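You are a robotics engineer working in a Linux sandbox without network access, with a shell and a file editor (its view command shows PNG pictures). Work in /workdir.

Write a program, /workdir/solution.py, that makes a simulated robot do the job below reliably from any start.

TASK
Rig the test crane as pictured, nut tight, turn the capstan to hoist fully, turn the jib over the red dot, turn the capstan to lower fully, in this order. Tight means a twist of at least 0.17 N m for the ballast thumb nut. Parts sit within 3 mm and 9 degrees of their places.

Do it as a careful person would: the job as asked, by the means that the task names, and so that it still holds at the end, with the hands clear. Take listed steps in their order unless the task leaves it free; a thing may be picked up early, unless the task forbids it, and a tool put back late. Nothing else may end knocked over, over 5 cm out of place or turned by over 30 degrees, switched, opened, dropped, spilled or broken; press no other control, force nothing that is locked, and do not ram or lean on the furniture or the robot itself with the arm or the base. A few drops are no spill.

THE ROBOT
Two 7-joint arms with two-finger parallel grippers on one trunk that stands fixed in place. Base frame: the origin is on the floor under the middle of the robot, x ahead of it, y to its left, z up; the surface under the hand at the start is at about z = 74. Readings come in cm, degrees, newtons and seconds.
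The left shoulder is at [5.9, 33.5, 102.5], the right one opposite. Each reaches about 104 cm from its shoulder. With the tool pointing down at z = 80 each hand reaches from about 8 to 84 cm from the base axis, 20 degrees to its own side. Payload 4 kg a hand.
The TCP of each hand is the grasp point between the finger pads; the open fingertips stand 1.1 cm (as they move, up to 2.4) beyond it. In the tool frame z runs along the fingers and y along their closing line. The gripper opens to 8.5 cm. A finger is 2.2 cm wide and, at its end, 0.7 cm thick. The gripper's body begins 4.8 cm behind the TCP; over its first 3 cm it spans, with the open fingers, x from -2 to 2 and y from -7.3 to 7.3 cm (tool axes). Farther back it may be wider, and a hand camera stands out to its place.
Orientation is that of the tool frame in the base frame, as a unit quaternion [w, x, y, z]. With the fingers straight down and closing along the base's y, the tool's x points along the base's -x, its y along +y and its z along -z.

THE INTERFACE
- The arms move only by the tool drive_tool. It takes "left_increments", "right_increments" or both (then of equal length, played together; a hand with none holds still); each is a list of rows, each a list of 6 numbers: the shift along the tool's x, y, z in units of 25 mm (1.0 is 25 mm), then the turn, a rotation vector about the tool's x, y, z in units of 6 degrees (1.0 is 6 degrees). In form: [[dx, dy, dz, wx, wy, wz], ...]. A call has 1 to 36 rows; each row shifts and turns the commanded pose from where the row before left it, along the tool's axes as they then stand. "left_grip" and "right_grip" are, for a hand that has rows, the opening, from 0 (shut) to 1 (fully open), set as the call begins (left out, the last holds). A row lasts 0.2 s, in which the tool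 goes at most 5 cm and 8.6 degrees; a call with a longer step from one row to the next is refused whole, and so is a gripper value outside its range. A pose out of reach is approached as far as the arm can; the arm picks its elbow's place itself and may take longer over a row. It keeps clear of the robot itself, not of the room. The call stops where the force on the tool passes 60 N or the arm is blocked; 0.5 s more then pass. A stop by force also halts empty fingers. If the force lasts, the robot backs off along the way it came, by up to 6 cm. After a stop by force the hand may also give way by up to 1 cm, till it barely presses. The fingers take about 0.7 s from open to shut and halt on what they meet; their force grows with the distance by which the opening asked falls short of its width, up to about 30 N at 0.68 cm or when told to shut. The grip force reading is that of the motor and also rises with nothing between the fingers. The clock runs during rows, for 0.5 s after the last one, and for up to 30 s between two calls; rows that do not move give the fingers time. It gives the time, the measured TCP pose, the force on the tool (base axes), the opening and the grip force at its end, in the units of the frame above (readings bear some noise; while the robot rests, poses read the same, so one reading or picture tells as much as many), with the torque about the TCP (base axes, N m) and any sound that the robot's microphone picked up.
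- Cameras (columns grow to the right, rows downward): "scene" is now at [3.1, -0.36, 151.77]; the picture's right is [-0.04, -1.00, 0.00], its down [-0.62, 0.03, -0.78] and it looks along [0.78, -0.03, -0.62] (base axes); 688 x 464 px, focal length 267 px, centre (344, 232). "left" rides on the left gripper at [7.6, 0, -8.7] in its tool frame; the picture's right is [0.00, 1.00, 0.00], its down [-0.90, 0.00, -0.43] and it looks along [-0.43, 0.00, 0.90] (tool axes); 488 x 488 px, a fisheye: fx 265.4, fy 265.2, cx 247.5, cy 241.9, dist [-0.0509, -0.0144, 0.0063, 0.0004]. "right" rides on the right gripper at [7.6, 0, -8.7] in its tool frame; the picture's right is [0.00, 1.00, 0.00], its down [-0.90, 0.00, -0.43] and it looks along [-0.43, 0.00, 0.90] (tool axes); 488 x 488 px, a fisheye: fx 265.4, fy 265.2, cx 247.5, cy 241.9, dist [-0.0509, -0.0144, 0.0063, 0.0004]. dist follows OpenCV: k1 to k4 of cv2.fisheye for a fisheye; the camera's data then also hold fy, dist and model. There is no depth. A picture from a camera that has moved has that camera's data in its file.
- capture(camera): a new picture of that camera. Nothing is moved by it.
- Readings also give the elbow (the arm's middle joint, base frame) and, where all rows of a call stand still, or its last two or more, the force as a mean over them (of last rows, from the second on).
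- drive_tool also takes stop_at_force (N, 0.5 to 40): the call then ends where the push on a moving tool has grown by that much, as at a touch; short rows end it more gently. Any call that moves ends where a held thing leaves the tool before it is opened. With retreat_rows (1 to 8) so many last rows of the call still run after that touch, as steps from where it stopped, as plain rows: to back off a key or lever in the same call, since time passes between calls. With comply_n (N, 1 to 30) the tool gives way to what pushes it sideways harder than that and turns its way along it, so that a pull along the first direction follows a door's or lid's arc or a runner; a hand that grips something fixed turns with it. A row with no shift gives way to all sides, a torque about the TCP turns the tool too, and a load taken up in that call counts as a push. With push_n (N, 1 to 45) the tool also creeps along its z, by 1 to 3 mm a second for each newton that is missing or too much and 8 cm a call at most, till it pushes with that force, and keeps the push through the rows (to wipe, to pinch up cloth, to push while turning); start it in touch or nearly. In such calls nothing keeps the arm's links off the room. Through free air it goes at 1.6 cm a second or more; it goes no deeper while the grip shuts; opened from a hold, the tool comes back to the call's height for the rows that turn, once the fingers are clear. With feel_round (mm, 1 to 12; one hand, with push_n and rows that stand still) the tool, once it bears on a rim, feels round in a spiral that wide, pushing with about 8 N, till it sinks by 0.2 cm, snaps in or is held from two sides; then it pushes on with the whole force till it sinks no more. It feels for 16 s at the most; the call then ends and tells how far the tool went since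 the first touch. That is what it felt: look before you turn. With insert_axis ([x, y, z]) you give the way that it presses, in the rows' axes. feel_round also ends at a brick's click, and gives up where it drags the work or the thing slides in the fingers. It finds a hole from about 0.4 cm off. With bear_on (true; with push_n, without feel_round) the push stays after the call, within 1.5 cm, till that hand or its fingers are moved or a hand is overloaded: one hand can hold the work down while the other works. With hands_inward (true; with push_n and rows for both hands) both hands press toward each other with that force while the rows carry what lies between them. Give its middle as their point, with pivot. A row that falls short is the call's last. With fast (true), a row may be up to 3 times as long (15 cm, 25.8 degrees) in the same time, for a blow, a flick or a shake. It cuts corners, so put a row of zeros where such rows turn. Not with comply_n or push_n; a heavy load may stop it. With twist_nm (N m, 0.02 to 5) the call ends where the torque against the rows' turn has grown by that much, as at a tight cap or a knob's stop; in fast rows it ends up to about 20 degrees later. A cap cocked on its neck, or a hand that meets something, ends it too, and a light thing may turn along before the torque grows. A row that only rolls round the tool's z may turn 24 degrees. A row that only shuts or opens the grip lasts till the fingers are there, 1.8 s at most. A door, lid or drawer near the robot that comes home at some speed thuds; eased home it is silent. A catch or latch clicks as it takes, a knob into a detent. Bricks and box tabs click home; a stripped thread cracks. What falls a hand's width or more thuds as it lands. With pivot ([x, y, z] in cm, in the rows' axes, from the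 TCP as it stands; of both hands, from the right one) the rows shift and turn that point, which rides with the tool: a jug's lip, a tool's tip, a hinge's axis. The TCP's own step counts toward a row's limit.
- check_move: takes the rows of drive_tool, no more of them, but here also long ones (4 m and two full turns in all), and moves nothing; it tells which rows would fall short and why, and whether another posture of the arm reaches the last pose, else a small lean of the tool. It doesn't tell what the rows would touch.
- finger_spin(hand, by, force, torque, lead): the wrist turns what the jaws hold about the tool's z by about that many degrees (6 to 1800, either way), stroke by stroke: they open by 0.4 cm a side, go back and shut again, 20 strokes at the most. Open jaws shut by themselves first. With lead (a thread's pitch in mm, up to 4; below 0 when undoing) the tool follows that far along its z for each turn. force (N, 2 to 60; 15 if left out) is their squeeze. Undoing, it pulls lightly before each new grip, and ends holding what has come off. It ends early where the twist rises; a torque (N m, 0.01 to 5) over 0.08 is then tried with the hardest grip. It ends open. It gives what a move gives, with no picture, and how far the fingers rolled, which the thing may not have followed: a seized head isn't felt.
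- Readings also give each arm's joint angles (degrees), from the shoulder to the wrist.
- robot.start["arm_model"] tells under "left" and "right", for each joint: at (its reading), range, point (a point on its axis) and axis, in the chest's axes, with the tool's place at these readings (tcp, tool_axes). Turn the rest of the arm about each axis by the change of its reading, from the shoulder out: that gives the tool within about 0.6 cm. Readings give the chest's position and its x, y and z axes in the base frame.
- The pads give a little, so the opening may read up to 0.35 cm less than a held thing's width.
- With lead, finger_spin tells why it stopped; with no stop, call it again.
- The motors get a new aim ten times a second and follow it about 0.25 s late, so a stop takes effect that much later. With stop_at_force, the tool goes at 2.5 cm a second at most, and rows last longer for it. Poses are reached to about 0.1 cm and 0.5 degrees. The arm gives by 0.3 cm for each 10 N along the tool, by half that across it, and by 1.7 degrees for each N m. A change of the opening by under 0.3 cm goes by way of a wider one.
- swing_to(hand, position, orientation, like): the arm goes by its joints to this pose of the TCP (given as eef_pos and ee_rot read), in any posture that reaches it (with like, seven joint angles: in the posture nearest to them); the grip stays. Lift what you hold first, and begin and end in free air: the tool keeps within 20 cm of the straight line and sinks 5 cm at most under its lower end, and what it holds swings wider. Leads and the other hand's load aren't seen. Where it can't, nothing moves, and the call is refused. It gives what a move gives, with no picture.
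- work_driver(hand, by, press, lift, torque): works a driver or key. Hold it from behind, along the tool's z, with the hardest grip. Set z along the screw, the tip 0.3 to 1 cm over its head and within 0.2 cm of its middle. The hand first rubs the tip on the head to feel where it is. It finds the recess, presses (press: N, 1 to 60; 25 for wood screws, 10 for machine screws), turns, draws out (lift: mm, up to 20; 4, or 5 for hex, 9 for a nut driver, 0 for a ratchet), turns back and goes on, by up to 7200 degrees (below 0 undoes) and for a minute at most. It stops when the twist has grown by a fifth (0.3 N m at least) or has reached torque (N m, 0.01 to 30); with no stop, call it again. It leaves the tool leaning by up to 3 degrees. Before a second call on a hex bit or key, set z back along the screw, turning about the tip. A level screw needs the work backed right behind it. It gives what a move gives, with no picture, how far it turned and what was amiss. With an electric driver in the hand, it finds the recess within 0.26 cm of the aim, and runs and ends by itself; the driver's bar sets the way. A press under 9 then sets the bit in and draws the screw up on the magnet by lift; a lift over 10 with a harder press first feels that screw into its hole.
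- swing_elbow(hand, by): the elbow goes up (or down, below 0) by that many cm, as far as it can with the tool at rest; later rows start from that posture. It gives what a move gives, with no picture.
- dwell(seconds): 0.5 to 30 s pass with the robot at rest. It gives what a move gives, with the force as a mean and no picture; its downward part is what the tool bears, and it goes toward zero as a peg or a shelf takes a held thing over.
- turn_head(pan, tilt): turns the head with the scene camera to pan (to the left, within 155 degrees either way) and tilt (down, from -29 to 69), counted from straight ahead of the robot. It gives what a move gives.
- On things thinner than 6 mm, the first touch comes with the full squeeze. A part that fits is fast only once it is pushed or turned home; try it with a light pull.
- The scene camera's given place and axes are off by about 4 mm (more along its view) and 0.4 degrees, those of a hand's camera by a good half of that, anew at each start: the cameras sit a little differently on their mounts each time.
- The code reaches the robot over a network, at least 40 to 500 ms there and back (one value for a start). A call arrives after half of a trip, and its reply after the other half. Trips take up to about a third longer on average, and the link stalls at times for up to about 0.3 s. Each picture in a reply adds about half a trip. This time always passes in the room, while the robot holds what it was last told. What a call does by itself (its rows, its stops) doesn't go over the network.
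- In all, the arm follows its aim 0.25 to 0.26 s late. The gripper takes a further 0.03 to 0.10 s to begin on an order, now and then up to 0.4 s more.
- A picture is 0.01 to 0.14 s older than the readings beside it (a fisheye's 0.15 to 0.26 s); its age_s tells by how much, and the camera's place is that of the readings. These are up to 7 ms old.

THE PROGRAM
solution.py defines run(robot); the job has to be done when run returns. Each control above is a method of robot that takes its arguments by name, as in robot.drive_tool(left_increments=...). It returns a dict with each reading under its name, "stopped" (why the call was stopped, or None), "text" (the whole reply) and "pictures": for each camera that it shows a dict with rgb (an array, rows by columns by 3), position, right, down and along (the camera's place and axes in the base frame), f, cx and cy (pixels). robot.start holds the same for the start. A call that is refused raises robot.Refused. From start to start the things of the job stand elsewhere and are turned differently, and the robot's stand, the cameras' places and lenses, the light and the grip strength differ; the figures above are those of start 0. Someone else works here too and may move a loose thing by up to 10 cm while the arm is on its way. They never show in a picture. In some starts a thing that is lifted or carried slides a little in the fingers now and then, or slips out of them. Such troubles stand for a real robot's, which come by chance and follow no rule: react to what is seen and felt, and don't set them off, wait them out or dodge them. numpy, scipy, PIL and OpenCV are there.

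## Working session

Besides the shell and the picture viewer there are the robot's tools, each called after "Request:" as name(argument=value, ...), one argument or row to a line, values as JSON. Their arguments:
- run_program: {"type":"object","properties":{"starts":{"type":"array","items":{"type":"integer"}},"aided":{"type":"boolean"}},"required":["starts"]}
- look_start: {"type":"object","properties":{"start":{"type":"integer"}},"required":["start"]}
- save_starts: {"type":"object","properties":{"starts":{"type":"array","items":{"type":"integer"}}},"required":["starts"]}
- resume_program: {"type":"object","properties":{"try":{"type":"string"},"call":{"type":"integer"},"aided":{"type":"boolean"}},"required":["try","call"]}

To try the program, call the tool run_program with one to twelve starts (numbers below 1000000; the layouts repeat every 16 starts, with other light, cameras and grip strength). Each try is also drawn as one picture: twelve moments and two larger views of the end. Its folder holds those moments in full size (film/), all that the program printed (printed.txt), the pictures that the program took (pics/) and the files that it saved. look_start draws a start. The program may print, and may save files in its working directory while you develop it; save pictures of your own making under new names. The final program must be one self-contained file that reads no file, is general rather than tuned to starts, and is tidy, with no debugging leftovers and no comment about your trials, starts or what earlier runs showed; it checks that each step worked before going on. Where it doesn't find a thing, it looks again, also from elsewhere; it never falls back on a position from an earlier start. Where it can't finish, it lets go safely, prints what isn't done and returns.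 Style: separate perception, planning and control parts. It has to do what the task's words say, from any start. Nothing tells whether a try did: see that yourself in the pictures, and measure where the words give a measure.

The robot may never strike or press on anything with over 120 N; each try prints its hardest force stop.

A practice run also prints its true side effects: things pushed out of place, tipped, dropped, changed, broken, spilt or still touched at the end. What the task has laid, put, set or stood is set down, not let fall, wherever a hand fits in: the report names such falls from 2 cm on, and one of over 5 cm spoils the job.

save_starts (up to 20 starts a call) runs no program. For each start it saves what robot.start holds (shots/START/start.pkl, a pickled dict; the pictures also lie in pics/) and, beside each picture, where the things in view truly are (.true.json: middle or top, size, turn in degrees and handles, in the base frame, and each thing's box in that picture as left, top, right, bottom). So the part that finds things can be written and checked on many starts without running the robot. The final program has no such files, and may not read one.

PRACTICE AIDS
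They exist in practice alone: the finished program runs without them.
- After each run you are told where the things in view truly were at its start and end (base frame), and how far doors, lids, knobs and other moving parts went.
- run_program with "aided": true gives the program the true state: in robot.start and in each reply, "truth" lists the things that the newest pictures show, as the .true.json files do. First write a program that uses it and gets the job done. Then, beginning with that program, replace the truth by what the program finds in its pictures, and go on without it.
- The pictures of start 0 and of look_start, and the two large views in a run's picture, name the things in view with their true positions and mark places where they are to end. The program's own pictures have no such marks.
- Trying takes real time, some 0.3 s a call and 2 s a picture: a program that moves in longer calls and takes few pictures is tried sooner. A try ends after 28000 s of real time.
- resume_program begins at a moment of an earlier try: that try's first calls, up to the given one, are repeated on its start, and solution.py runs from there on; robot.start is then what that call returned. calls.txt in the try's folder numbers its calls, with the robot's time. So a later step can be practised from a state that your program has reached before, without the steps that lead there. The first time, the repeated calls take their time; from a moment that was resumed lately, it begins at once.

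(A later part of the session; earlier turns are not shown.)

Request:
run_program(
  starts=[2,4,7,8,9,10,11,13],
  aided=true,
)

```text
start 2: the program crashed; ended at 0 s after 1 calls; force stops 0; side effects: none; picture: runs/007_start2/film.png
truly, at the start (base frame, cm): ballast slab middle [76.9, 40.3, 74.6], turned -178.0 degrees; ballast slab middle [59.7, 8.3, 75.1], turned -76.0 degrees; ballast slab middle [52.4, 21.4, 75.0], turned -155.0 degrees; ballast thumb nut middle [54.8, 38.6, 74.7], turned -135.0 degrees; engine hood middle [75.1, 25.4, 76.2], turned 142.0 degrees; exhaust stack middle [81.8, 27.2, 75.9], turned 10.0 degrees; crane cab middle [77.5, 16.5, 76.6], turned -9.0 degrees; capstan knob middle [48.5, 30.9, 74.9], turned 165.0 degrees; capstan middle [62.5, -9.1, 82.1], turned to -0.0 degrees (shut 0.0, open 300.0); jib middle [62.5, -13.4, 83.7], turned to 0.0 degrees (shut 0.0, open 170.0); hoist rope middle [62.5, -27.3, 93.6], turned to -0.0 degrees (shut -60.0, open 60.0); blue bench towel middle [44.5, 64.0, 75.6]; yellow duster middle [58.5, 60.8, 75.6]; hook block middle [62.5, -27.3, 80.0], slid to -0.0 (shut -0.1, open 8.2); crane test site middle [66.0, -12.5, 77.0], turned -90.0 degrees
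truly, at the end (base frame, cm): ballast slab middle [76.9, 40.3, 74.6], turned -178.0 degrees; ballast slab middle [59.7, 8.3, 75.1], turned -76.0 degrees; ballast slab middle [52.4, 21.4, 75.0], turned -155.0 degrees; ballast thumb nut middle [54.8, 38.6, 74.7], turned -135.0 degrees; engine hood middle [75.1, 25.4, 76.2], turned 142.0 degrees; exhaust stack middle [81.8, 27.2, 75.9], turned 10.0 degrees; crane cab middle [77.5, 16.5, 76.6], turned -9.0 degrees; capstan knob middle [48.5, 30.9, 74.9], turned 165.0 degrees; capstan middle [62.5, -9.1, 82.1], turned to -0.0 degrees (shut 0.0, open 300.0); jib middle [62.5, -13.4, 83.7], turned to 0.0 degrees (shut 0.0, open 170.0); hoist rope middle [62.5, -27.3, 93.6], turned to -0.0 degrees (shut -60.0, open 60.0); blue bench towel middle [44.5, 64.0, 75.6]; yellow duster middle [58.5, 60.8, 75.6]; hook block middle [62.5, -27.3, 80.0], slid to -0.0 (shut -0.1, open 8.2); crane test site middle [66.0, -12.5, 77.0], turned -90.0 degrees
truly, parts that move: capstan turns from 0 (shut) to 300 (open) degrees: -0 at the start, -0 to -0 on the way, -0 at the end; jib turns from 0 (shut) to 170 (open) degrees: 0 at the start, 0 to 0 on the way, 0 at the end; hoist rope turns from -60 (shut) to 60 (open) degrees: -0 at the start, -0 to -0 on the way, -0 at the end; hook block slides from -1 (shut) to 82 (open) mm: -0 at the start, -0 to -0 on the way, -0 at the end
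Traceback (most recent call last):
  File "solution.py", line 152, in run
    both(b,[l,tool((34,44,104),25)],[r,tool((34,-42,104),-25)])
    ~~~~^^^^^^^^^^^^^^^^^^^^^^^^^^^^^^^^^^^^^^^^^^^^^^^^^^^^^^^
  File "solution.py", line 146, in both
    b.last=b.r.drive_tool(left_increments=a,right_increments=c)
           ~~~~~~~~~~~~~~^^^^^^^^^^^^^^^^^^^^^^^^^^^^^^^^^^^^^^
Refused: the rows must be a list of 1 to 36 entries

start 4: the program ran to its end; ended at 28 s after 24 calls; force stops 0; side effects: none; picture: runs/007_start4/film.png
truly, at the start (base frame, cm): ballast slab middle [43.9, 4.7, 74.6], turned 43.0 degrees; ballast slab middle [65.2, 9.1, 75.2], turned -66.0 degrees; ballast slab middle [64.5, 0.4, 75.2], turned -140.0 degrees; ballast thumb nut middle [50.2, 25.3, 74.7], turned -71.0 degrees; engine hood middle [56.9, 2.8, 76.2], turned -114.0 degrees; exhaust stack middle [49.1, 18.5, 76.5], turned -149.0 degrees; crane cab middle [69.5, 19.2, 76.6], turned 144.0 degrees; capstan knob middle [56.9, 12.2, 75.5], turned -86.0 degrees; capstan middle [57.5, -19.1, 82.1], turned to -0.0 degrees (shut 0.0, open 300.0); jib middle [57.5, -23.4, 83.7], turned to 0.0 degrees (shut 0.0, open 170.0); hoist rope middle [57.5, -37.3, 93.6], turned to -0.0 degrees (shut -60.0, open 60.0); hook block middle [57.5, -37.3, 80.0], slid to -0.0 (shut -0.1, open 8.2); crane test site middle [61.0, -22.5, 77.0], turned -90.0 degrees; blue club t-shirt middle [55.5, -56.5, 77.1]; crane parts board middle [61.0, 9.5, 74.7], turned -90.0 degrees; leaflet middle [88.7, -0.5, 87.3], turned -93.0 degrees
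truly, at the end (base frame, cm): ballast slab middle [43.9, 4.7, 74.6], turned 43.0 degrees; ballast slab middle [65.2, 9.1, 75.2], turned -66.0 degrees; ballast slab middle [64.5, 0.4, 75.2], turned -140.0 degrees; ballast thumb nut middle [50.2, 25.3, 74.7], turned -71.0 degrees; engine hood middle [56.9, 2.8, 76.2], turned -114.0 degrees; exhaust stack middle [49.1, 18.5, 76.5], turned -149.0 degrees; crane cab middle [69.5, 19.2, 76.6], turned 144.0 degrees; capstan knob middle [56.9, 12.2, 75.5], turned -86.0 degrees; capstan middle [57.5, -19.1, 82.1], turned to -0.0 degrees (shut 0.0, open 300.0); jib middle [57.5, -23.4, 83.7], turned to 0.0 degrees (shut 0.0, open 170.0); crane parts board middle [61.0, 9.5, 74.7], turned -90.0 degrees; hoist rope middle [57.5, -37.3, 93.6], turned to -0.0 degrees (shut -60.0, open 60.0); hook block middle [57.5, -37.3, 80.0], slid to -0.0 (shut -0.1, open 8.2); crane test site middle [61.0, -22.5, 77.0], turned -90.0 degrees; leaflet middle [88.7, -0.5, 87.3], turned -93.0 degrees; blue club t-shirt middle [55.5, -56.5, 77.1]
truly, parts that move: capstan turns from 0 (shut) to 300 (open) degrees: -0 at the start, -0 to -0 on the way, -0 at the end; jib turns from 0 (shut) to 170 (open) degrees: 0 at the start, 0 to 0 on the way, 0 at the end; hoist rope turns from -60 (shut) to 60 (open) degrees: -0 at the start, -0 to -0 on the way, -0 at the end; hook block slides from -1 (shut) to 82 (open) mm: -0 at the start, -0 to -0 on the way, -0 at the end
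8.9 r go [ 48.54 -16.62  90.67] err [0.04, -0.12, -0.33, -0.14, 0.14, -0.08] F [0.2, -0.2, 0.6] M [-0.02, 0.01, 0.02] w 8.53 j7 102.6 
10.7 r go [ 54.45 -13.59  91.26] err [-0.05, -0.09, 0.26, -0.01, 0.26, 0.1] F [0.3, -1.2, -0.4] M [0.02, 0.05, -0.04] w 8.53 j7 84.2 
12.6 r go [ 57.54 -19.4   88.8 ] err [0.04, 0.1, -0.2, 0.0, -0.16, -0.0] F [0.4, -0.5, 0.0] M [0.0, -0.01, 0.02] w 8.53 j7 56.0 
15.4 r go [ 59.55 -16.87  91.13] err [0.05, 0.13, 0.13, 0.13, -0.22, 0.21] F [0.2, -0.2, 0.6] M [-0.01, 0.01, -0.02] w 8.53 j7 -13.9 
17.7 r go [ 37.87 -32.02  96.1 ] err [-0.13, -0.02, 0.1, -0.06, 0.1, 0.0] F [-0.6, 0.1, 0.7] M [0.01, -0.03, 0.01] w 8.53 j7 49.5 
20.4 l go [48.57 21.59 90.93] err [0.07, 0.09, -0.07, -0.0, 0.11, -0.3] F [0.0, -0.8, 1.0] M [0.03, 0.0, 0.01] w 8.53 j7 151.7 
22.0 l go [48.37  4.38 91.21] err [-0.13, -0.12, 0.21, 0.0, 0.0, -0.19] F [0.3, 0.0, -0.1] M [0.03, 0.0, -0.03] w 8.53 j7 132.6 
23.4 l go [59.6  -2.33 90.87] err [0.1, 0.17, -0.13, 0.17, 0.13, 0.31] F [-0.1, -0.2, 1.1] M [0.02, 0.02, 0.0] w 8.53 j7 129.5 
25.5 l go [67.64  5.22 90.92] err [0.14, -0.28, -0.08, -0.18, -0.29, -0.01] F [-0.2, -1.2, 0.0] M [0.02, 0.01, 0.01] w 8.53 j7 132.4 
27.1 l go [67.29 21.44 91.23] err [-0.21, -0.06, 0.23, -0.08, -0.04, 0.0] F [-0.8, -0.4, -0.2] M [-0.01, 0.01, -0.03] w 8.53 j7 146.2 
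28.3 l go [59.52 17.7  91.01] err [0.02, 0.2, 0.01, -0.01, -0.05, 0.05] F [0.0, -0.4, -0.1] M [0.01, 0.01, 0.01] w 8.53 j7 148.2

start 7: the program ran to its end; ended at 31 s after 24 calls; force stops 0; side effects: none; picture: runs/007_start7/film.png
truly, at the start (base frame, cm): ballast slab middle [47.4, 27.9, 74.6], turned -113.0 degrees; ballast slab middle [71.5, 15.7, 75.2], turned -6.0 degrees; ballast slab middle [81.2, 31.7, 74.6], turned 110.0 degrees; ballast thumb nut middle [79.9, 8.8, 75.2], turned 73.0 degrees; engine hood middle [60.7, 19.1, 76.2], turned -15.0 degrees; exhaust stack middle [52.6, 20.5, 75.9], turned 63.0 degrees; crane cab middle [64.5, 32.8, 75.3], turned -147.0 degrees; capstan knob middle [79.3, 24.8, 75.3], turned -165.0 degrees; capstan middle [62.5, -9.1, 82.1], turned to -0.0 degrees (shut 0.0, open 300.0); jib middle [62.5, -13.4, 83.7], turned to 0.0 degrees (shut 0.0, open 170.0); hoist rope middle [62.5, -27.3, 93.6], turned to -0.0 degrees (shut -60.0, open 60.0); hook block middle [62.5, -27.3, 80.0], slid to -0.0 (shut -0.1, open 8.2); crane test site middle [66.0, -12.5, 77.0], turned -90.0 degrees; crane parts board middle [66.0, 19.5, 74.7], turned -90.0 degrees; blue club t-shirt middle [60.5, -46.5, 77.1]; yellow duster middle [58.5, 60.9, 75.6]
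truly, at the end (base frame, cm): ballast slab middle [47.4, 27.9, 74.6], turned -113.0 degrees; ballast slab middle [71.5, 15.7, 75.2], turned -6.0 degrees; ballast slab middle [81.2, 31.7, 74.6], turned 110.0 degrees; ballast thumb nut middle [79.9, 8.8, 75.2], turned 73.0 degrees; engine hood middle [60.7, 19.1, 76.2], turned -15.0 degrees; exhaust stack middle [52.6, 20.5, 75.9], turned 63.0 degrees; crane cab middle [64.5, 32.8, 75.3], turned -147.0 degrees; capstan knob middle [79.3, 24.8, 75.3], turned -165.0 degrees; capstan middle [62.5, -9.1, 82.1], turned to -0.0 degrees (shut 0.0, open 300.0); jib middle [62.5, -13.4, 83.7], turned to 0.0 degrees (shut 0.0, open 170.0); crane parts board middle [66.0, 19.5, 74.7], turned -90.0 degrees; hoist rope middle [62.5, -27.3, 93.6], turned to -0.0 degrees (shut -60.0, open 60.0); hook block middle [62.5, -27.3, 80.0], slid to -0.0 (shut -0.1, open 8.2); blue club t-shirt middle [60.5, -46.5, 77.1]; yellow duster middle [58.5, 60.9, 75.6]; leaflet middle [94.8, 5.7, 87.3], turned -90.0 degrees
truly, parts that move: capstan turns from 0 (shut) to 300 (open) degrees: -0 at the start, -0 to -0 on the way, -0 at the end; jib turns from 0 (shut) to 170 (open) degrees: 0 at the start, 0 to 0 on the way, 0 at the end; hoist rope turns from -60 (shut) to 60 (open) degrees: -0 at the start, -0 to -0 on the way, -0 at the end; hook block slides from -1 (shut) to 82 (open) mm: -0 at the start, -0 to -0 on the way, -0 at the end
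8.4 r go [53.19 -6.61 90.45] err [-0.31, -0.11, -0.55, -0.07, 0.12, 0.27] F [0.3, -0.9, 0.0] M [0.03, -0.03, 0.0] w 8.53 j7 110.8 
10.3 r go [59.5  -3.58 91.18] err [0.0, -0.08, 0.18, -0.11, 0.3, -0.05] F [0.1, -0.2, 0.2] M [0.02, 0.04, -0.02] w 8.53 j7 90.9 
12.8 r go [62.54 -9.34 88.99] err [0.04, 0.16, -0.01, 0.0, -0.49, -0.0] F [-0.5, 0.1, 0.3] M [0.01, 0.0, 0.01] w 8.53 j7 60.5 
15.7 r go [64.38 -7.14 90.96] err [-0.12, -0.14, -0.04, 0.22, 0.13, 0.1] F [0.5, 0.2, -0.8] M [0.01, 0.02, 0.0] w 8.53 j7 -12.1 
18.4 r go [ 37.87 -31.97  96.06] err [-0.13, 0.03, 0.06, 0.02, -0.26, -0.1] F [-0.4, -0.7, 1.4] M [0.06, -0.01, -0.02] w 8.53 j7 57.7 
21.0 l go [53.62 31.71 91.23] err [0.12, 0.21, 0.23, -0.21, -0.35, 0.39] F [0.7, 0.3, -0.8] M [0.03, 0.01, 0.01] w 8.53 j7 144.1 
23.3 l go [53.2  14.43 90.79] err [-0.3, -0.07, -0.21, 0.34, 0.01, -0.3] F [1.2, 0.2, 0.4] M [-0.01, 0.01, -0.01] w 8.53 j7 126.5 
24.8 l go [64.54  7.53 91.12] err [0.04, 0.03, 0.12, 0.07, 0.12, 0.19] F [-0.3, -0.2, 0.6] M [0.06, -0.01, 0.02] w 8.53 j7 126.2 
26.1 l go [72.79 15.39 91.02] err [0.29, -0.11, 0.02, -0.26, -0.05, -0.26] F [-0.5, -0.5, 0.9] M [0.04, -0.03, -0.01] w 8.53 j7 129.1 
28.4 l go [72.27 31.44 90.84] err [-0.23, -0.06, -0.16, -0.0, -0.28, 0.26] F [0.8, 0.4, -0.6] M [-0.02, 0.01, 0.01] w 8.53 j7 141.3 
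30.5 l go [64.57 27.81 91.11] err [0.07, 0.31, 0.11, -0.02, 0.18, 0.05] F [-0.4, -0.3, -0.3] M [-0.01, -0.03, 0.03] w 8.53 j7 144.9

start 8: the program ran to its end; ended at 30 s after 24 calls; force stops 0; side effects: none; picture: runs/007_start8/film.png
truly, at the start (base frame, cm): ballast slab middle [57.2, 36.7, 74.6], turned -76.0 degrees; ballast slab middle [65.0, 10.9, 75.2], turned 175.0 degrees; ballast slab middle [71.4, 28.6, 75.2], turned -144.0 degrees; ballast thumb nut middle [72.3, 35.1, 74.7], turned -32.0 degrees; engine hood middle [41.9, 22.2, 75.6], turned 60.0 degrees; exhaust stack middle [58.9, 16.7, 76.5], turned -72.0 degrees; crane cab middle [45.9, 9.7, 75.3], turned 116.0 degrees; capstan knob middle [53.2, 8.5, 75.4], turned 70.0 degrees; capstan middle [57.5, -9.1, 82.1], turned to -0.0 degrees (shut 0.0, open 300.0); jib middle [57.5, -13.4, 83.7], turned to 0.0 degrees (shut 0.0, open 170.0); hoist rope middle [57.5, -27.3, 93.6], turned to -0.0 degrees (shut -60.0, open 60.0); hook block middle [57.5, -27.3, 80.0], slid to -0.0 (shut -0.1, open 8.2); crane test site middle [61.0, -12.5, 77.0], turned -90.0 degrees; crane parts board middle [61.0, 19.5, 74.7], turned -90.0 degrees; blue club t-shirt middle [55.5, -46.5, 77.1]
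truly, at the end (base frame, cm): ballast slab middle [57.2, 36.7, 74.6], turned -76.0 degrees; ballast slab middle [65.0, 10.9, 75.2], turned 175.0 degrees; ballast slab middle [71.4, 28.6, 75.2], turned -144.0 degrees; ballast thumb nut middle [72.3, 35.1, 74.7], turned -32.0 degrees; engine hood middle [41.9, 22.2, 75.6], turned 60.0 degrees; exhaust stack middle [58.9, 16.7, 76.5], turned -72.0 degrees; crane cab middle [45.9, 9.7, 75.3], turned 116.0 degrees; capstan knob middle [53.2, 8.5, 75.4], turned 70.0 degrees; capstan middle [57.5, -9.1, 82.1], turned to -0.0 degrees (shut 0.0, open 300.0); jib middle [57.5, -13.4, 83.7], turned to 0.0 degrees (shut 0.0, open 170.0); crane parts board middle [61.0, 19.5, 74.7], turned -90.0 degrees; hoist rope middle [57.5, -27.3, 93.6], turned to -0.0 degrees (shut -60.0, open 60.0); hook block middle [57.5, -27.3, 80.0], slid to -0.0 (shut -0.1, open 8.2); blue club t-shirt middle [55.5, -46.5, 77.1]; leaflet middle [86.1, 6.1, 87.3], turned -91.0 degrees; crane test site middle [61.0, -12.5, 77.0], turned -90.0 degrees
truly, parts that move: capstan turns from 0 (shut) to 300 (open) degrees: -0 at the start, -0 to -0 on the way, -0 at the end; jib turns from 0 (shut) to 170 (open) degrees: 0 at the start, 0 to 0 on the way, 0 at the end; hoist rope turns from -60 (shut) to 60 (open) degrees: -0 at the start, -0 to -0 on the way, -0 at the end; hook block slides from -1 (shut) to 82 (open) mm: -0 at the start, -0 to -0 on the way, -0 at the end
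7.2 r go [48.32 -6.72 90.92] err [-0.18, -0.22, -0.08, -0.16, 0.25, 0.14] F [0.1, -0.9, -0.1] M [0.02, -0.02, -0.02] w 8.52 j7 106.5 
9.9 r go [54.79 -3.51 91.06] err [0.29, -0.01, 0.06, -0.05, -0.1, -0.16] F [0.0, 0.1, -0.8] M [-0.02, -0.02, -0.03] w 8.52 j7 87.2 
12.4 r go [57.28 -9.52 88.81] err [-0.22, -0.02, -0.19, 0.16, 0.0, -0.16] F [0.0, 0.4, -0.7] M [0.0, 0.01, -0.02] w 8.52 j7 58.3 
15.9 r go [59.56 -6.94 91.2 ] err [0.06, 0.06, 0.2, 0.1, 0.12, 0.1] F [-0.5, 0.3, 0.8] M [0.0, -0.01, 0.01] w 8.52 j7 -12.8 
19.4 r go [ 38.06 -31.88  95.74] err [0.06, 0.12, -0.26, -0.3, -0.17, -0.25] F [0.3, 0.5, 0.2] M [0.0, -0.04, -0.01] w 8.52 j7 57.5 
21.4 l go [48.41 31.39 90.76] err [-0.09, -0.11, -0.24, 0.11, 0.0, 0.04] F [0.0, -0.3, 0.1] M [-0.02, -0.02, 0.01] w 8.5 j7 136.1 
23.6 l go [48.8  14.57 91.12] err [0.3, 0.07, 0.12, 0.12, -0.11, 0.16] F [0.4, 0.0, 0.1] M [0.0, 0.02, -0.03] w 8.5 j7 118.6 
25.0 l go [59.25  7.59 90.89] err [-0.25, 0.09, -0.11, 0.06, 0.35, 0.18] F [-0.2, -0.4, -0.6] M [-0.01, 0.01, -0.01] w 8.5 j7 116.8 
27.1 l go [67.55 15.44 91.21] err [0.05, -0.06, 0.21, -0.04, -0.4, -0.1] F [0.2, 0.6, -0.4] M [-0.03, 0.04, -0.01] w 8.5 j7 118.1 
28.7 l go [67.66 31.49 90.94] err [0.16, -0.01, -0.06, 0.05, 0.08, -0.09] F [0.5, 0.4, 0.7] M [-0.03, -0.01, 0.01] w 8.5 j7 133.4 
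30.1 l go [59.45 27.36 91.07] err [-0.05, -0.14, 0.07, 0.11, -0.27, 0.17] F [-0.1, 0.2, -0.3] M [-0.02, -0.01, -0.02] w 8.5 j7 136.2

start 9: the program ran to its end; ended at 27 s after 24 calls; force stops 0; side effects: none; picture: runs/007_start9/film.png
truly, at the start (base frame, cm): ballast slab middle [75.3, 24.6, 74.9], turned -10.0 degrees; ballast slab middle [45.9, 21.6, 74.9], turned -67.0 degrees; ballast slab middle [67.4, 12.2, 75.2], turned 42.0 degrees; ballast thumb nut middle [44.8, 27.4, 74.7], turned -30.0 degrees; engine hood middle [56.0, 10.1, 76.2], turned -111.0 degrees; exhaust stack middle [65.6, 18.5, 76.5], turned 36.0 degrees; crane cab middle [47.6, 4.4, 76.4], turned 156.0 degrees; capstan knob middle [66.0, 24.5, 75.5], turned 65.0 degrees; capstan middle [57.5, -14.1, 82.1], turned to -0.0 degrees (shut 0.0, open 300.0); jib middle [57.5, -18.4, 83.7], turned to 0.0 degrees (shut 0.0, open 170.0); hoist rope middle [57.5, -32.3, 93.6], turned to -0.0 degrees (shut -60.0, open 60.0); hook block middle [57.5, -32.3, 80.0], slid to -0.0 (shut -0.1, open 8.2); crane test site middle [61.0, -17.5, 77.0], turned -90.0 degrees; crane parts board middle [61.0, 14.5, 74.7], turned -90.0 degrees; blue club t-shirt middle [55.5, -51.5, 77.1]
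truly, at the end (base frame, cm): ballast slab middle [75.3, 24.6, 74.9], turned -10.0 degrees; ballast slab middle [45.9, 21.6, 74.9], turned -67.0 degrees; ballast slab middle [67.4, 12.2, 75.2], turned 42.0 degrees; ballast thumb nut middle [44.8, 27.4, 74.7], turned -30.0 degrees; engine hood middle [56.0, 10.1, 76.2], turned -111.0 degrees; exhaust stack middle [65.6, 18.5, 76.5], turned 36.0 degrees; crane cab middle [47.6, 4.4, 76.4], turned 156.0 degrees; capstan knob middle [66.0, 24.5, 75.5], turned 65.0 degrees; capstan middle [57.5, -14.1, 82.1], turned to -0.0 degrees (shut 0.0, open 300.0); jib middle [57.5, -18.4, 83.7], turned to 0.0 degrees (shut 0.0, open 170.0); crane parts board middle [61.0, 14.5, 74.7], turned -90.0 degrees; hoist rope middle [57.5, -32.3, 93.6], turned to -0.0 degrees (shut -60.0, open 60.0); hook block middle [57.5, -32.3, 80.0], slid to -0.0 (shut -0.1, open 8.2); blue club t-shirt middle [55.5, -51.5, 77.1]; crane test site middle [61.0, -17.5, 77.0], turned -90.0 degrees; yellow duster middle [53.5, 55.8, 75.6]
truly, parts that move: capstan turns from 0 (shut) to 300 (open) degrees: -0 at the start, -0 to -0 on the way, -0 at the end; jib turns from 0 (shut) to 170 (open) degrees: 0 at the start, 0 to 0 on the way, 0 at the end; hoist rope turns from -60 (shut) to 60 (open) degrees: -0 at the start, -0 to -0 on the way, -0 at the end; hook block slides from -1 (shut) to 82 (open) mm: -0 at the start, -0 to -0 on the way, -0 at the end
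6.7 r go [ 48.57 -11.66  90.87] err [0.07, -0.16, -0.13, -0.25, 0.03, -0.21] F [0.3, -1.1, 0.1] M [0.04, 0.0, 0.03] w 8.5 j7 98.9 
8.8 r go [54.5  -8.44 91.02] err [0.0, 0.06, 0.02, -0.2, -0.16, 0.1] F [-0.6, 0.2, -0.5] M [-0.01, -0.09, 0.0] w 8.5 j7 81.2 
10.7 r go [ 57.56 -14.51  88.9 ] err [0.06, -0.01, -0.1, 0.08, 0.24, -0.32] F [-1.4, -0.7, 0.5] M [-0.05, -0.03, -0.01] w 8.5 j7 52.3 
13.6 r go [ 59.48 -11.96  91.03] err [-0.02, 0.04, 0.03, 0.26, -0.32, 0.21] F [0.0, 0.0, 0.1] M [-0.01, -0.02, -0.03] w 8.5 j7 -17.2 
16.4 r go [ 37.98 -32.18  96.16] err [-0.02, -0.18, 0.16, 0.06, -0.1, -0.25] F [-0.1, 0.1, 0.1] M [-0.04, 0.01, 0.0] w 8.5 j7 53.0 
18.9 l go [48.52 26.53 91.23] err [0.02, 0.03, 0.23, -0.22, -0.12, -0.07] F [-0.3, -0.4, -0.5] M [0.03, -0.02, 0.01] w 8.53 j7 140.9 
20.5 l go [48.33  9.55 90.95] err [-0.17, 0.05, -0.05, 0.22, 0.12, 0.16] F [0.4, 0.9, -0.5] M [0.0, 0.04, -0.02] w 8.53 j7 121.5 
21.8 l go [59.5   2.47 90.99] err [0.0, -0.03, -0.01, -0.01, 0.36, -0.29] F [0.6, -0.9, 0.2] M [-0.02, 0.04, 0.01] w 8.53 j7 120.7 
23.2 l go [67.53 10.42 91.19] err [0.03, -0.08, 0.19, -0.29, -0.29, -0.03] F [0.0, 0.9, 0.7] M [0.06, -0.03, 0.02] w 8.53 j7 121.3 
25.5 l go [67.58 26.29 90.91] err [0.08, -0.21, -0.09, -0.19, -0.04, -0.02] F [0.8, 0.1, -0.8] M [0.01, 0.02, -0.01] w 8.53 j7 135.3 
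26.9 l go [59.35 22.43 91.05] err [-0.15, -0.07, 0.05, 0.23, -0.38, 0.06] F [-1.3, 0.7, 0.8] M [0.0, -0.01, 0.04] w 8.53 j7 138.3

start 10: the program ran to its end; ended at 36 s after 24 calls; force stops 0; side effects: none; picture: runs/007_start10/film.png
truly, at the start (base frame, cm): ballast slab middle [71.9, 18.6, 75.2], turned -35.0 degrees; ballast slab middle [65.5, 33.7, 74.6], turned -96.0 degrees; ballast slab middle [53.0, 15.3, 75.0], turned -180.0 degrees; ballast thumb nut middle [61.0, 13.6, 75.3], turned 5.0 degrees; engine hood middle [79.2, 24.8, 75.9], turned -77.0 degrees; exhaust stack middle [42.9, 4.8, 75.9], turned 6.0 degrees; crane cab middle [76.3, 32.2, 76.0], turned -34.0 degrees; capstan knob middle [53.0, 24.0, 75.4], turned 129.0 degrees; capstan middle [62.5, -14.1, 82.1], turned to -0.0 degrees (shut 0.0, open 300.0); jib middle [62.5, -18.4, 83.7], turned to 0.0 degrees (shut 0.0, open 170.0); hoist rope middle [62.5, -32.3, 93.6], turned to -0.0 degrees (shut -60.0, open 60.0); crane parts board middle [66.0, 14.5, 74.7], turned -90.0 degrees; hook block middle [62.5, -32.3, 80.0], slid to -0.0 (shut -0.1, open 8.2); crane test site middle [66.0, -17.5, 77.0], turned -90.0 degrees
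truly, at the end (base frame, cm): ballast slab middle [71.9, 18.6, 75.2], turned -35.0 degrees; ballast slab middle [65.5, 33.7, 74.6], turned -96.0 degrees; ballast slab middle [53.0, 15.3, 75.0], turned -180.0 degrees; ballast thumb nut middle [61.0, 13.6, 75.3], turned 5.0 degrees; engine hood middle [79.2, 24.8, 75.9], turned -77.0 degrees; exhaust stack middle [42.9, 4.8, 75.9], turned 6.0 degrees; crane cab middle [76.3, 32.2, 76.0], turned -34.0 degrees; capstan knob middle [53.0, 24.0, 75.4], turned 129.0 degrees; capstan middle [62.5, -14.1, 82.1], turned to -0.0 degrees (shut 0.0, open 300.0); jib middle [62.5, -18.4, 83.7], turned to 0.0 degrees (shut 0.0, open 170.0); crane parts board middle [66.0, 14.5, 74.7], turned -90.0 degrees; hoist rope middle [62.5, -32.3, 93.6], turned to -0.0 degrees (shut -60.0, open 60.0); hook block middle [62.5, -32.3, 80.0], slid to -0.0 (shut -0.1, open 8.2); blue club t-shirt middle [60.5, -51.5, 77.1]; crane test site middle [66.0, -17.5, 77.0], turned -90.0 degrees; yellow duster middle [58.5, 55.9, 75.6]
truly, parts that move: capstan turns from 0 (shut) to 300 (open) degrees: -0 at the start, -0 to -0 on the way, -0 at the end; jib turns from 0 (shut) to 170 (open) degrees: 0 at the start, 0 to 0 on the way, 0 at the end; hoist rope turns from -60 (shut) to 60 (open) degrees: -0 at the start, -0 to -0 on the way, -0 at the end; hook block slides from -1 (shut) to 82 (open) mm: -0 at the start, -0 to -0 on the way, -0 at the end
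8.9 r go [ 53.62 -11.47  91.03] err [0.12, 0.03, 0.03, -0.04, 0.12, 0.05] F [0.0, -0.1, 0.7] M [0.02, 0.0, 0.01] w 8.54 j7 116.2 
12.3 r go [59.41 -8.43 91.03] err [-0.09, 0.07, 0.03, 0.01, -0.26, 0.1] F [-0.7, 0.4, 1.6] M [-0.01, 0.0, 0.04] w 8.54 j7 94.4 
14.8 r go [ 62.57 -14.56  88.91] err [0.07, -0.06, -0.09, -0.0, 0.16, -0.16] F [-0.1, -0.2, 0.2] M [0.02, 0.0, -0.01] w 8.54 j7 65.2 
18.0 r go [ 64.42 -11.92  90.95] err [-0.08, 0.08, -0.05, -0.02, 0.23, -0.13] F [0.2, 0.1, -0.2] M [-0.03, 0.01, -0.02] w 8.54 j7 -7.7 
21.3 r go [ 38.01 -32.16  95.97] err [0.01, -0.16, -0.03, 0.19, -0.55, 0.26] F [-0.4, -0.1, 0.1] M [-0.01, 0.0, 0.02] w 8.54 j7 58.8 
24.3 l go [53.56 26.47 91.14] err [0.06, -0.03, 0.14, 0.0, 0.0, -0.07] F [0.2, -0.1, 1.5] M [0.02, 0.02, 0.01] w 8.52 j7 147.6 
26.3 l go [53.41  9.54 90.91] err [-0.09, 0.04, -0.09, 0.23, 0.01, -0.07] F [-0.1, -0.5, 0.2] M [0.0, 0.01, 0.0] w 8.52 j7 130.0 
28.2 l go [64.51  2.47 91.08] err [0.01, -0.03, 0.08, -0.04, 0.35, 0.06] F [0.3, -0.1, 0.5] M [0.02, -0.02, -0.04] w 8.52 j7 129.5 
30.8 l go [72.59 10.36 91.01] err [0.09, -0.14, 0.01, -0.21, -0.18, 0.1] F [-0.2, -0.2, 0.2] M [-0.01, 0.01, -0.01] w 8.52 j7 131.1 
33.0 l go [72.34 26.64 90.97] err [-0.16, 0.14, -0.03, -0.32, -0.18, 0.08] F [0.3, -0.5, 0.0] M [0.0, 0.02, -0.03] w 8.52 j7 144.0 
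35.6 l go [64.57 22.59 90.95] err [0.07, 0.09, -0.05, 0.11, -0.16, 0.05] F [-0.3, 0.2, -0.4] M [0.0, -0.02, 0.02] w 8.52 j7 145.9

start 11: the program ran to its end; ended at 30 s after 24 calls; force stops 0; side effects: none; picture: runs/007_start11/film.png
truly, at the start (base frame, cm): ballast slab middle [66.9, 3.7, 75.2], turned -154.0 degrees; ballast slab middle [45.9, 8.3, 74.6], turned -127.0 degrees; ballast slab middle [86.2, 17.3, 74.6], turned 130.0 degrees; ballast thumb nut middle [56.0, -2.4, 75.3], turned 150.0 degrees; engine hood middle [48.8, 0.9, 75.6], turned 69.0 degrees; exhaust stack middle [64.2, -7.4, 75.9], turned 90.0 degrees; crane cab middle [67.8, 20.3, 76.0], turned -17.0 degrees; capstan knob middle [55.8, 16.1, 75.2], turned 174.0 degrees; capstan middle [62.5, -24.1, 82.1], turned to -0.0 degrees (shut 0.0, open 300.0); jib middle [62.5, -28.4, 83.7], turned to 0.0 degrees (shut 0.0, open 170.0); hoist rope middle [62.5, -42.3, 93.6], turned to -0.0 degrees (shut -60.0, open 60.0); hook block middle [62.5, -42.3, 80.0], slid to -0.0 (shut -0.1, open 8.2); crane test site middle [66.0, -27.5, 77.0], turned -90.0 degrees; crane parts board middle [66.0, 4.5, 74.7], turned -90.0 degrees; blue club t-shirt middle [60.5, -61.5, 77.1]
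truly, at the end (base frame, cm): ballast slab middle [66.9, 3.7, 75.2], turned -154.0 degrees; ballast slab middle [45.9, 8.3, 74.6], turned -127.0 degrees; ballast slab middle [86.2, 17.3, 74.6], turned 130.0 degrees; ballast thumb nut middle [56.0, -2.4, 75.3], turned 150.0 degrees; engine hood middle [48.8, 0.9, 75.6], turned 69.0 degrees; exhaust stack middle [64.2, -7.4, 75.9], turned 90.0 degrees; crane cab middle [67.8, 20.3, 76.0], turned -17.0 degrees; capstan knob middle [55.8, 16.1, 75.2], turned 174.0 degrees; capstan middle [62.5, -24.1, 82.1], turned to -0.0 degrees (shut 0.0, open 300.0); jib middle [62.5, -28.4, 83.7], turned to 0.0 degrees (shut 0.0, open 170.0); crane parts board middle [66.0, 4.5, 74.7], turned -90.0 degrees; hoist rope middle [62.5, -42.3, 93.6], turned to -0.0 degrees (shut -60.0, open 60.0); hook block middle [62.5, -42.3, 80.0], slid to -0.0 (shut -0.1, open 8.2); crane test site middle [66.0, -27.5, 77.0], turned -90.0 degrees; yellow duster middle [58.5, 45.9, 75.6]; leaflet middle [94.2, -10.7, 87.3], turned -90.0 degrees
truly, parts that move: capstan turns from 0 (shut) to 300 (open) degrees: -0 at the start, -0 to -0 on the way, -0 at the end; jib turns from 0 (shut) to 170 (open) degrees: 0 at the start, 0 to 0 on the way, 0 at the end; hoist rope turns from -60 (shut) to 60 (open) degrees: -0 at the start, -0 to -0 on the way, -0 at the end; hook block slides from -1 (shut) to 82 (open) mm: -0 at the start, -0 to -0 on the way, -0 at the end
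9.6 r go [ 53.42 -21.64  90.89] err [-0.08, -0.14, -0.11, -0.07, 0.23, 0.39] F [0.2, 0.4, -0.7] M [-0.02, -0.02, 0.01] w 8.54 j7 112.0 
11.7 r go [ 59.48 -18.42  91.07] err [-0.02, 0.08, 0.07, -0.15, -0.31, -0.05] F [-0.9, -0.4, 0.0] M [0.04, -0.02, 0.0] w 8.54 j7 90.6 
13.4 r go [ 62.58 -24.62  88.99] err [0.08, -0.12, -0.01, 0.0, 0.0, -0.16] F [-0.5, -0.7, -0.6] M [0.0, 0.04, 0.01] w 8.54 j7 61.8 
16.9 r go [ 64.49 -21.9   90.98] err [-0.01, 0.1, -0.02, -0.12, 0.1, -0.02] F [1.1, -0.5, -1.2] M [0.01, -0.01, -0.04] w 8.54 j7 -9.1 
20.1 r go [ 38.   -31.95  95.96] err [0.0, 0.05, -0.04, 0.37, -0.18, 0.1] F [-0.2, 0.4, 0.2] M [-0.04, -0.01, 0.01] w 8.54 j7 48.8 
22.6 l go [53.42 16.4  90.96] err [-0.08, -0.1, -0.04, -0.13, 0.34, 0.04] F [-0.4, 0.3, 0.3] M [0.04, -0.01, 0.01] w 8.52 j7 120.3 
24.2 l go [53.73 -0.42 91.05] err [0.23, 0.08, 0.05, 0.24, -0.33, 0.27] F [0.9, 0.7, -0.7] M [0.01, 0.06, -0.03] w 8.52 j7 111.0 
25.6 l go [64.37 -7.54 91.05] err [-0.13, -0.04, 0.05, 0.12, 0.12, -0.39] F [-0.1, -0.5, 0.1] M [0.03, 0.03, -0.03] w 8.52 j7 121.4 
27.1 l go [72.36  0.55 91.05] err [-0.14, 0.05, 0.05, -0.21, -0.04, 0.1] F [-0.8, 1.0, 0.6] M [-0.02, 0.01, 0.01] w 8.52 j7 118.8 
28.7 l go [72.58 16.42 90.92] err [0.08, -0.08, -0.08, -0.3, -0.18, -0.03] F [-0.9, -0.8, -0.1] M [0.05, -0.02, 0.02] w 8.52 j7 123.4 
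30.1 l go [64.52 12.48 91.08] err [0.02, -0.02, 0.08, 0.34, -0.15, -0.05] F [0.1, -0.4, 1.0] M [-0.02, -0.01, 0.0] w 8.52 j7 127.7

start 13: the program ran to its end; ended at 32 s after 24 calls; force stops 0; side effects: none; picture: runs/007_start13/film.png
truly, at the start (base frame, cm): ballast slab middle [41.3, 33.1, 74.6], turned -136.0 degrees; ballast slab middle [79.0, 29.1, 75.1], turned -95.0 degrees; ballast slab middle [86.7, 36.3, 74.6], turned -61.0 degrees; ballast thumb nut middle [46.7, 17.3, 74.7], turned 28.0 degrees; engine hood middle [70.8, 40.0, 75.6], turned -169.0 degrees; exhaust stack middle [67.7, 9.9, 76.5], turned 165.0 degrees; crane cab middle [48.6, 10.6, 76.0], turned -85.0 degrees; capstan knob middle [56.4, 9.4, 75.5], turned 80.0 degrees; capstan middle [62.5, -9.1, 82.1], turned to -0.0 degrees (shut 0.0, open 300.0); jib middle [62.5, -13.4, 83.7], turned to 0.0 degrees (shut 0.0, open 170.0); hoist rope middle [62.5, -27.3, 93.6], turned to -0.0 degrees (shut -60.0, open 60.0); hook block middle [62.5, -27.3, 80.0], slid to -0.0 (shut -0.1, open 8.2); crane test site middle [66.0, -12.5, 77.0], turned -90.0 degrees; crane parts board middle [66.0, 19.5, 74.7], turned -90.0 degrees
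truly, at the end (base frame, cm): ballast slab middle [41.3, 33.1, 74.6], turned -136.0 degrees; ballast slab middle [79.0, 29.1, 75.1], turned -95.0 degrees; ballast slab middle [86.7, 36.3, 74.6], turned -61.0 degrees; ballast thumb nut middle [46.7, 17.3, 74.7], turned 28.0 degrees; engine hood middle [70.8, 40.0, 75.6], turned -169.0 degrees; exhaust stack middle [67.7, 9.9, 76.5], turned 165.0 degrees; crane cab middle [48.6, 10.6, 76.0], turned -85.0 degrees; capstan knob middle [56.4, 9.4, 75.5], turned 80.0 degrees; capstan middle [62.5, -9.1, 82.1], turned to -0.0 degrees (shut 0.0, open 300.0); jib middle [62.5, -13.4, 83.7], turned to 0.0 degrees (shut 0.0, open 170.0); crane parts board middle [66.0, 19.5, 74.7], turned -90.0 degrees; hoist rope middle [62.5, -27.3, 93.6], turned to -0.0 degrees (shut -60.0, open 60.0); hook block middle [62.5, -27.3, 80.0], slid to -0.0 (shut -0.1, open 8.2); blue club t-shirt middle [60.5, -46.5, 77.1]; yellow duster middle [58.5, 60.8, 75.6]; leaflet middle [93.0, 3.6, 87.3], turned -92.0 degrees
truly, parts that move: capstan turns from 0 (shut) to 300 (open) degrees: -0 at the start, -0 to -0 on the way, -0 at the end; jib turns from 0 (shut) to 170 (open) degrees: 0 at the start, 0 to 0 on the way, 0 at the end; hoist rope turns from -60 (shut) to 60 (open) degrees: -0 at the start, -0 to -0 on the way, -0 at the end; hook block slides from -1 (shut) to 82 (open) mm: -0 at the start, -0 to -0 on the way, -0 at the end
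8.7 r go [53.65 -6.47 90.86] err [0.15, 0.03, -0.14, -0.16, 0.02, 0.03] F [0.0, 0.7, -0.5] M [-0.03, 0.0, -0.04] w 8.52 j7 113.3 
11.0 r go [59.42 -3.57 90.89] err [-0.08, -0.07, -0.11, 0.06, -0.15, -0.05] F [0.2, -0.2, -0.2] M [0.05, 0.0, 0.0] w 8.52 j7 92.3 
13.2 r go [62.72 -9.6  89.  ] err [0.22, -0.1, 0.0, -0.0, 0.16, -0.4] F [-0.6, -0.2, 0.7] M [-0.02, -0.02, 0.0] w 8.52 j7 62.4 
16.1 r go [64.32 -6.93 90.97] err [-0.18, 0.07, -0.03, -0.26, 0.32, 0.33] F [-0.1, 0.0, -0.4] M [0.02, -0.01, 0.0] w 8.52 j7 -11.0 
19.2 r go [ 37.93 -32.19  95.98] err [-0.07, -0.19, -0.02, 0.27, -0.24, -0.1] F [0.9, 0.1, -0.2] M [-0.05, 0.02, -0.04] w 8.52 j7 59.5 
21.1 l go [53.58 31.32 90.96] err [0.08, -0.18, -0.04, 0.34, 0.13, -0.07] F [-0.1, -1.2, -0.9] M [0.01, -0.03, 0.0] w 8.51 j7 147.5 
23.6 l go [53.53 14.6  91.14] err [0.03, 0.1, 0.14, -0.34, -0.01, -0.07] F [0.2, -0.1, -0.5] M [0.02, -0.01, -0.01] w 8.51 j7 130.3 
25.2 l go [64.59  7.49 91.  ] err [0.09, -0.01, 0.0, 0.2, 0.24, -0.03] F [-1.4, 0.0, -0.1] M [-0.04, 0.0, 0.01] w 8.51 j7 128.6 
27.5 l go [72.16 15.35 91.05] err [-0.34, -0.15, 0.05, 0.13, -0.27, 0.17] F [0.5, 0.0, 1.0] M [-0.01, 0.01, 0.01] w 8.51 j7 129.9 
29.5 l go [72.53 31.37 91.05] err [0.03, -0.13, 0.05, -0.19, -0.18, -0.01] F [-0.1, 0.8, 0.5] M [-0.09, 0.0, -0.04] w 8.51 j7 144.1 
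31.8 l go [64.62 27.7  90.88] err [0.12, 0.2, -0.12, -0.01, -0.05, 0.05] F [0.6, -0.6, -0.6] M [0.02, 0.03, 0.04] w 8.51 j7 146.3
```

```bash
cd /workdir; ls -d --full-time runs/*; ls --full-time runs/*/scene.pkl runs/*/s5.pkl runs/*/film.png | cut -c30-
```

```text
drwxr-xr-x 3 agent agent 4096 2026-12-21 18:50:33.052849085 +0000 runs/002_start1
drwxr-xr-x 4 agent agent 4096 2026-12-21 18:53:16.720854726 +0000 runs/003_start0
drwxr-xr-x 4 agent agent 4096 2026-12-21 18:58:37.416865778 +0000 runs/004_start0
drwxr-xr-x 4 agent agent 4096 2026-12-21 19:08:08.992885477 +0000 runs/005_start0
drwxr-xr-x 4 agent agent 4096 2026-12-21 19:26:56.540924337 +0000 runs/006_start0
drwxr-xr-x 4 agent agent 4096 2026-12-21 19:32:21.488935537 +0000 runs/007_start10
drwxr-xr-x 4 agent agent 4096 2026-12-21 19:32:10.788935168 +0000 runs/007_start11
drwxr-xr-x 4 agent agent 4096 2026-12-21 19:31:35.354117628 +0000 runs/007_start13
drwxr-xr-x 4 agent agent 4096 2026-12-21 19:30:40.888932069 +0000 runs/007_start2
drwxr-xr-x 4 agent agent 4096 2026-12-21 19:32:11.152935180 +0000 runs/007_start4
drwxr-xr-x 4 agent agent 4096 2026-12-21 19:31:34.748933926 +0000 runs/007_start7
drwxr-xr-x 4 agent agent 4096 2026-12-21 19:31:34.812933928 +0000 runs/007_start8
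drwxr-xr-x 4 agent agent 4096 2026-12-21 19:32:07.384935050 +0000 runs/007_start9
395 1970-01-01 00:00:00.000000000 +0000 runs/003_start0/film.png
041 1970-01-01 00:00:00.000000000 +0000 runs/004_start0/film.png
755 1970-01-01 00:00:00.000000000 +0000 runs/005_start0/film.png
760 1970-01-01 00:00:00.000000000 +0000 runs/006_start0/film.png
624 1970-01-01 00:00:00.000000000 +0000 runs/007_start10/film.png
607 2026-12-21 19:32:09.612800153 +0000 runs/007_start10/s5.pkl
525 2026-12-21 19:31:08.266814747 +0000 runs/007_start10/scene.pkl
150 1970-01-01 00:00:00.000000000 +0000 runs/007_start11/film.png
528 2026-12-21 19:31:59.723954702 +0000 runs/007_start11/s5.pkl
654 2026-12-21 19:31:08.266814747 +0000 runs/007_start11/scene.pkl
300 1970-01-01 00:00:00.000000000 +0000 runs/007_start13/film.png
599 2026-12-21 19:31:23.519769717 +0000 runs/007_start13/s5.pkl
525 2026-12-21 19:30:38.701914664 +0000 runs/007_start13/scene.pkl
157 1970-01-01 00:00:00.000000000 +0000 runs/007_start2/film.png
722 1970-01-01 00:00:00.000000000 +0000 runs/007_start4/film.png
532 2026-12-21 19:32:00.138474864 +0000 runs/007_start4/s5.pkl
654 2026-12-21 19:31:09.892933069 +0000 runs/007_start4/scene.pkl
779 1970-01-01 00:00:00.000000000 +0000 runs/007_start7/film.png
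599 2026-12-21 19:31:22.361862240 +0000 runs/007_start7/s5.pkl
525 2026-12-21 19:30:37.757939045 +0000 runs/007_start7/scene.pkl
040 1970-01-01 00:00:00.000000000 +0000 runs/007_start8/film.png
532 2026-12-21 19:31:22.984634367 +0000 runs/007_start8/s5.pkl
525 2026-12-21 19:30:37.473786628 +0000 runs/007_start8/scene.pkl
801 1970-01-01 00:00:00.000000000 +0000 runs/007_start9/film.png
607 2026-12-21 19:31:56.076460602 +0000 runs/007_start9/s5.pkl
525 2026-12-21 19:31:07.476079268 +0000 runs/007_start9/scene.pkl
```

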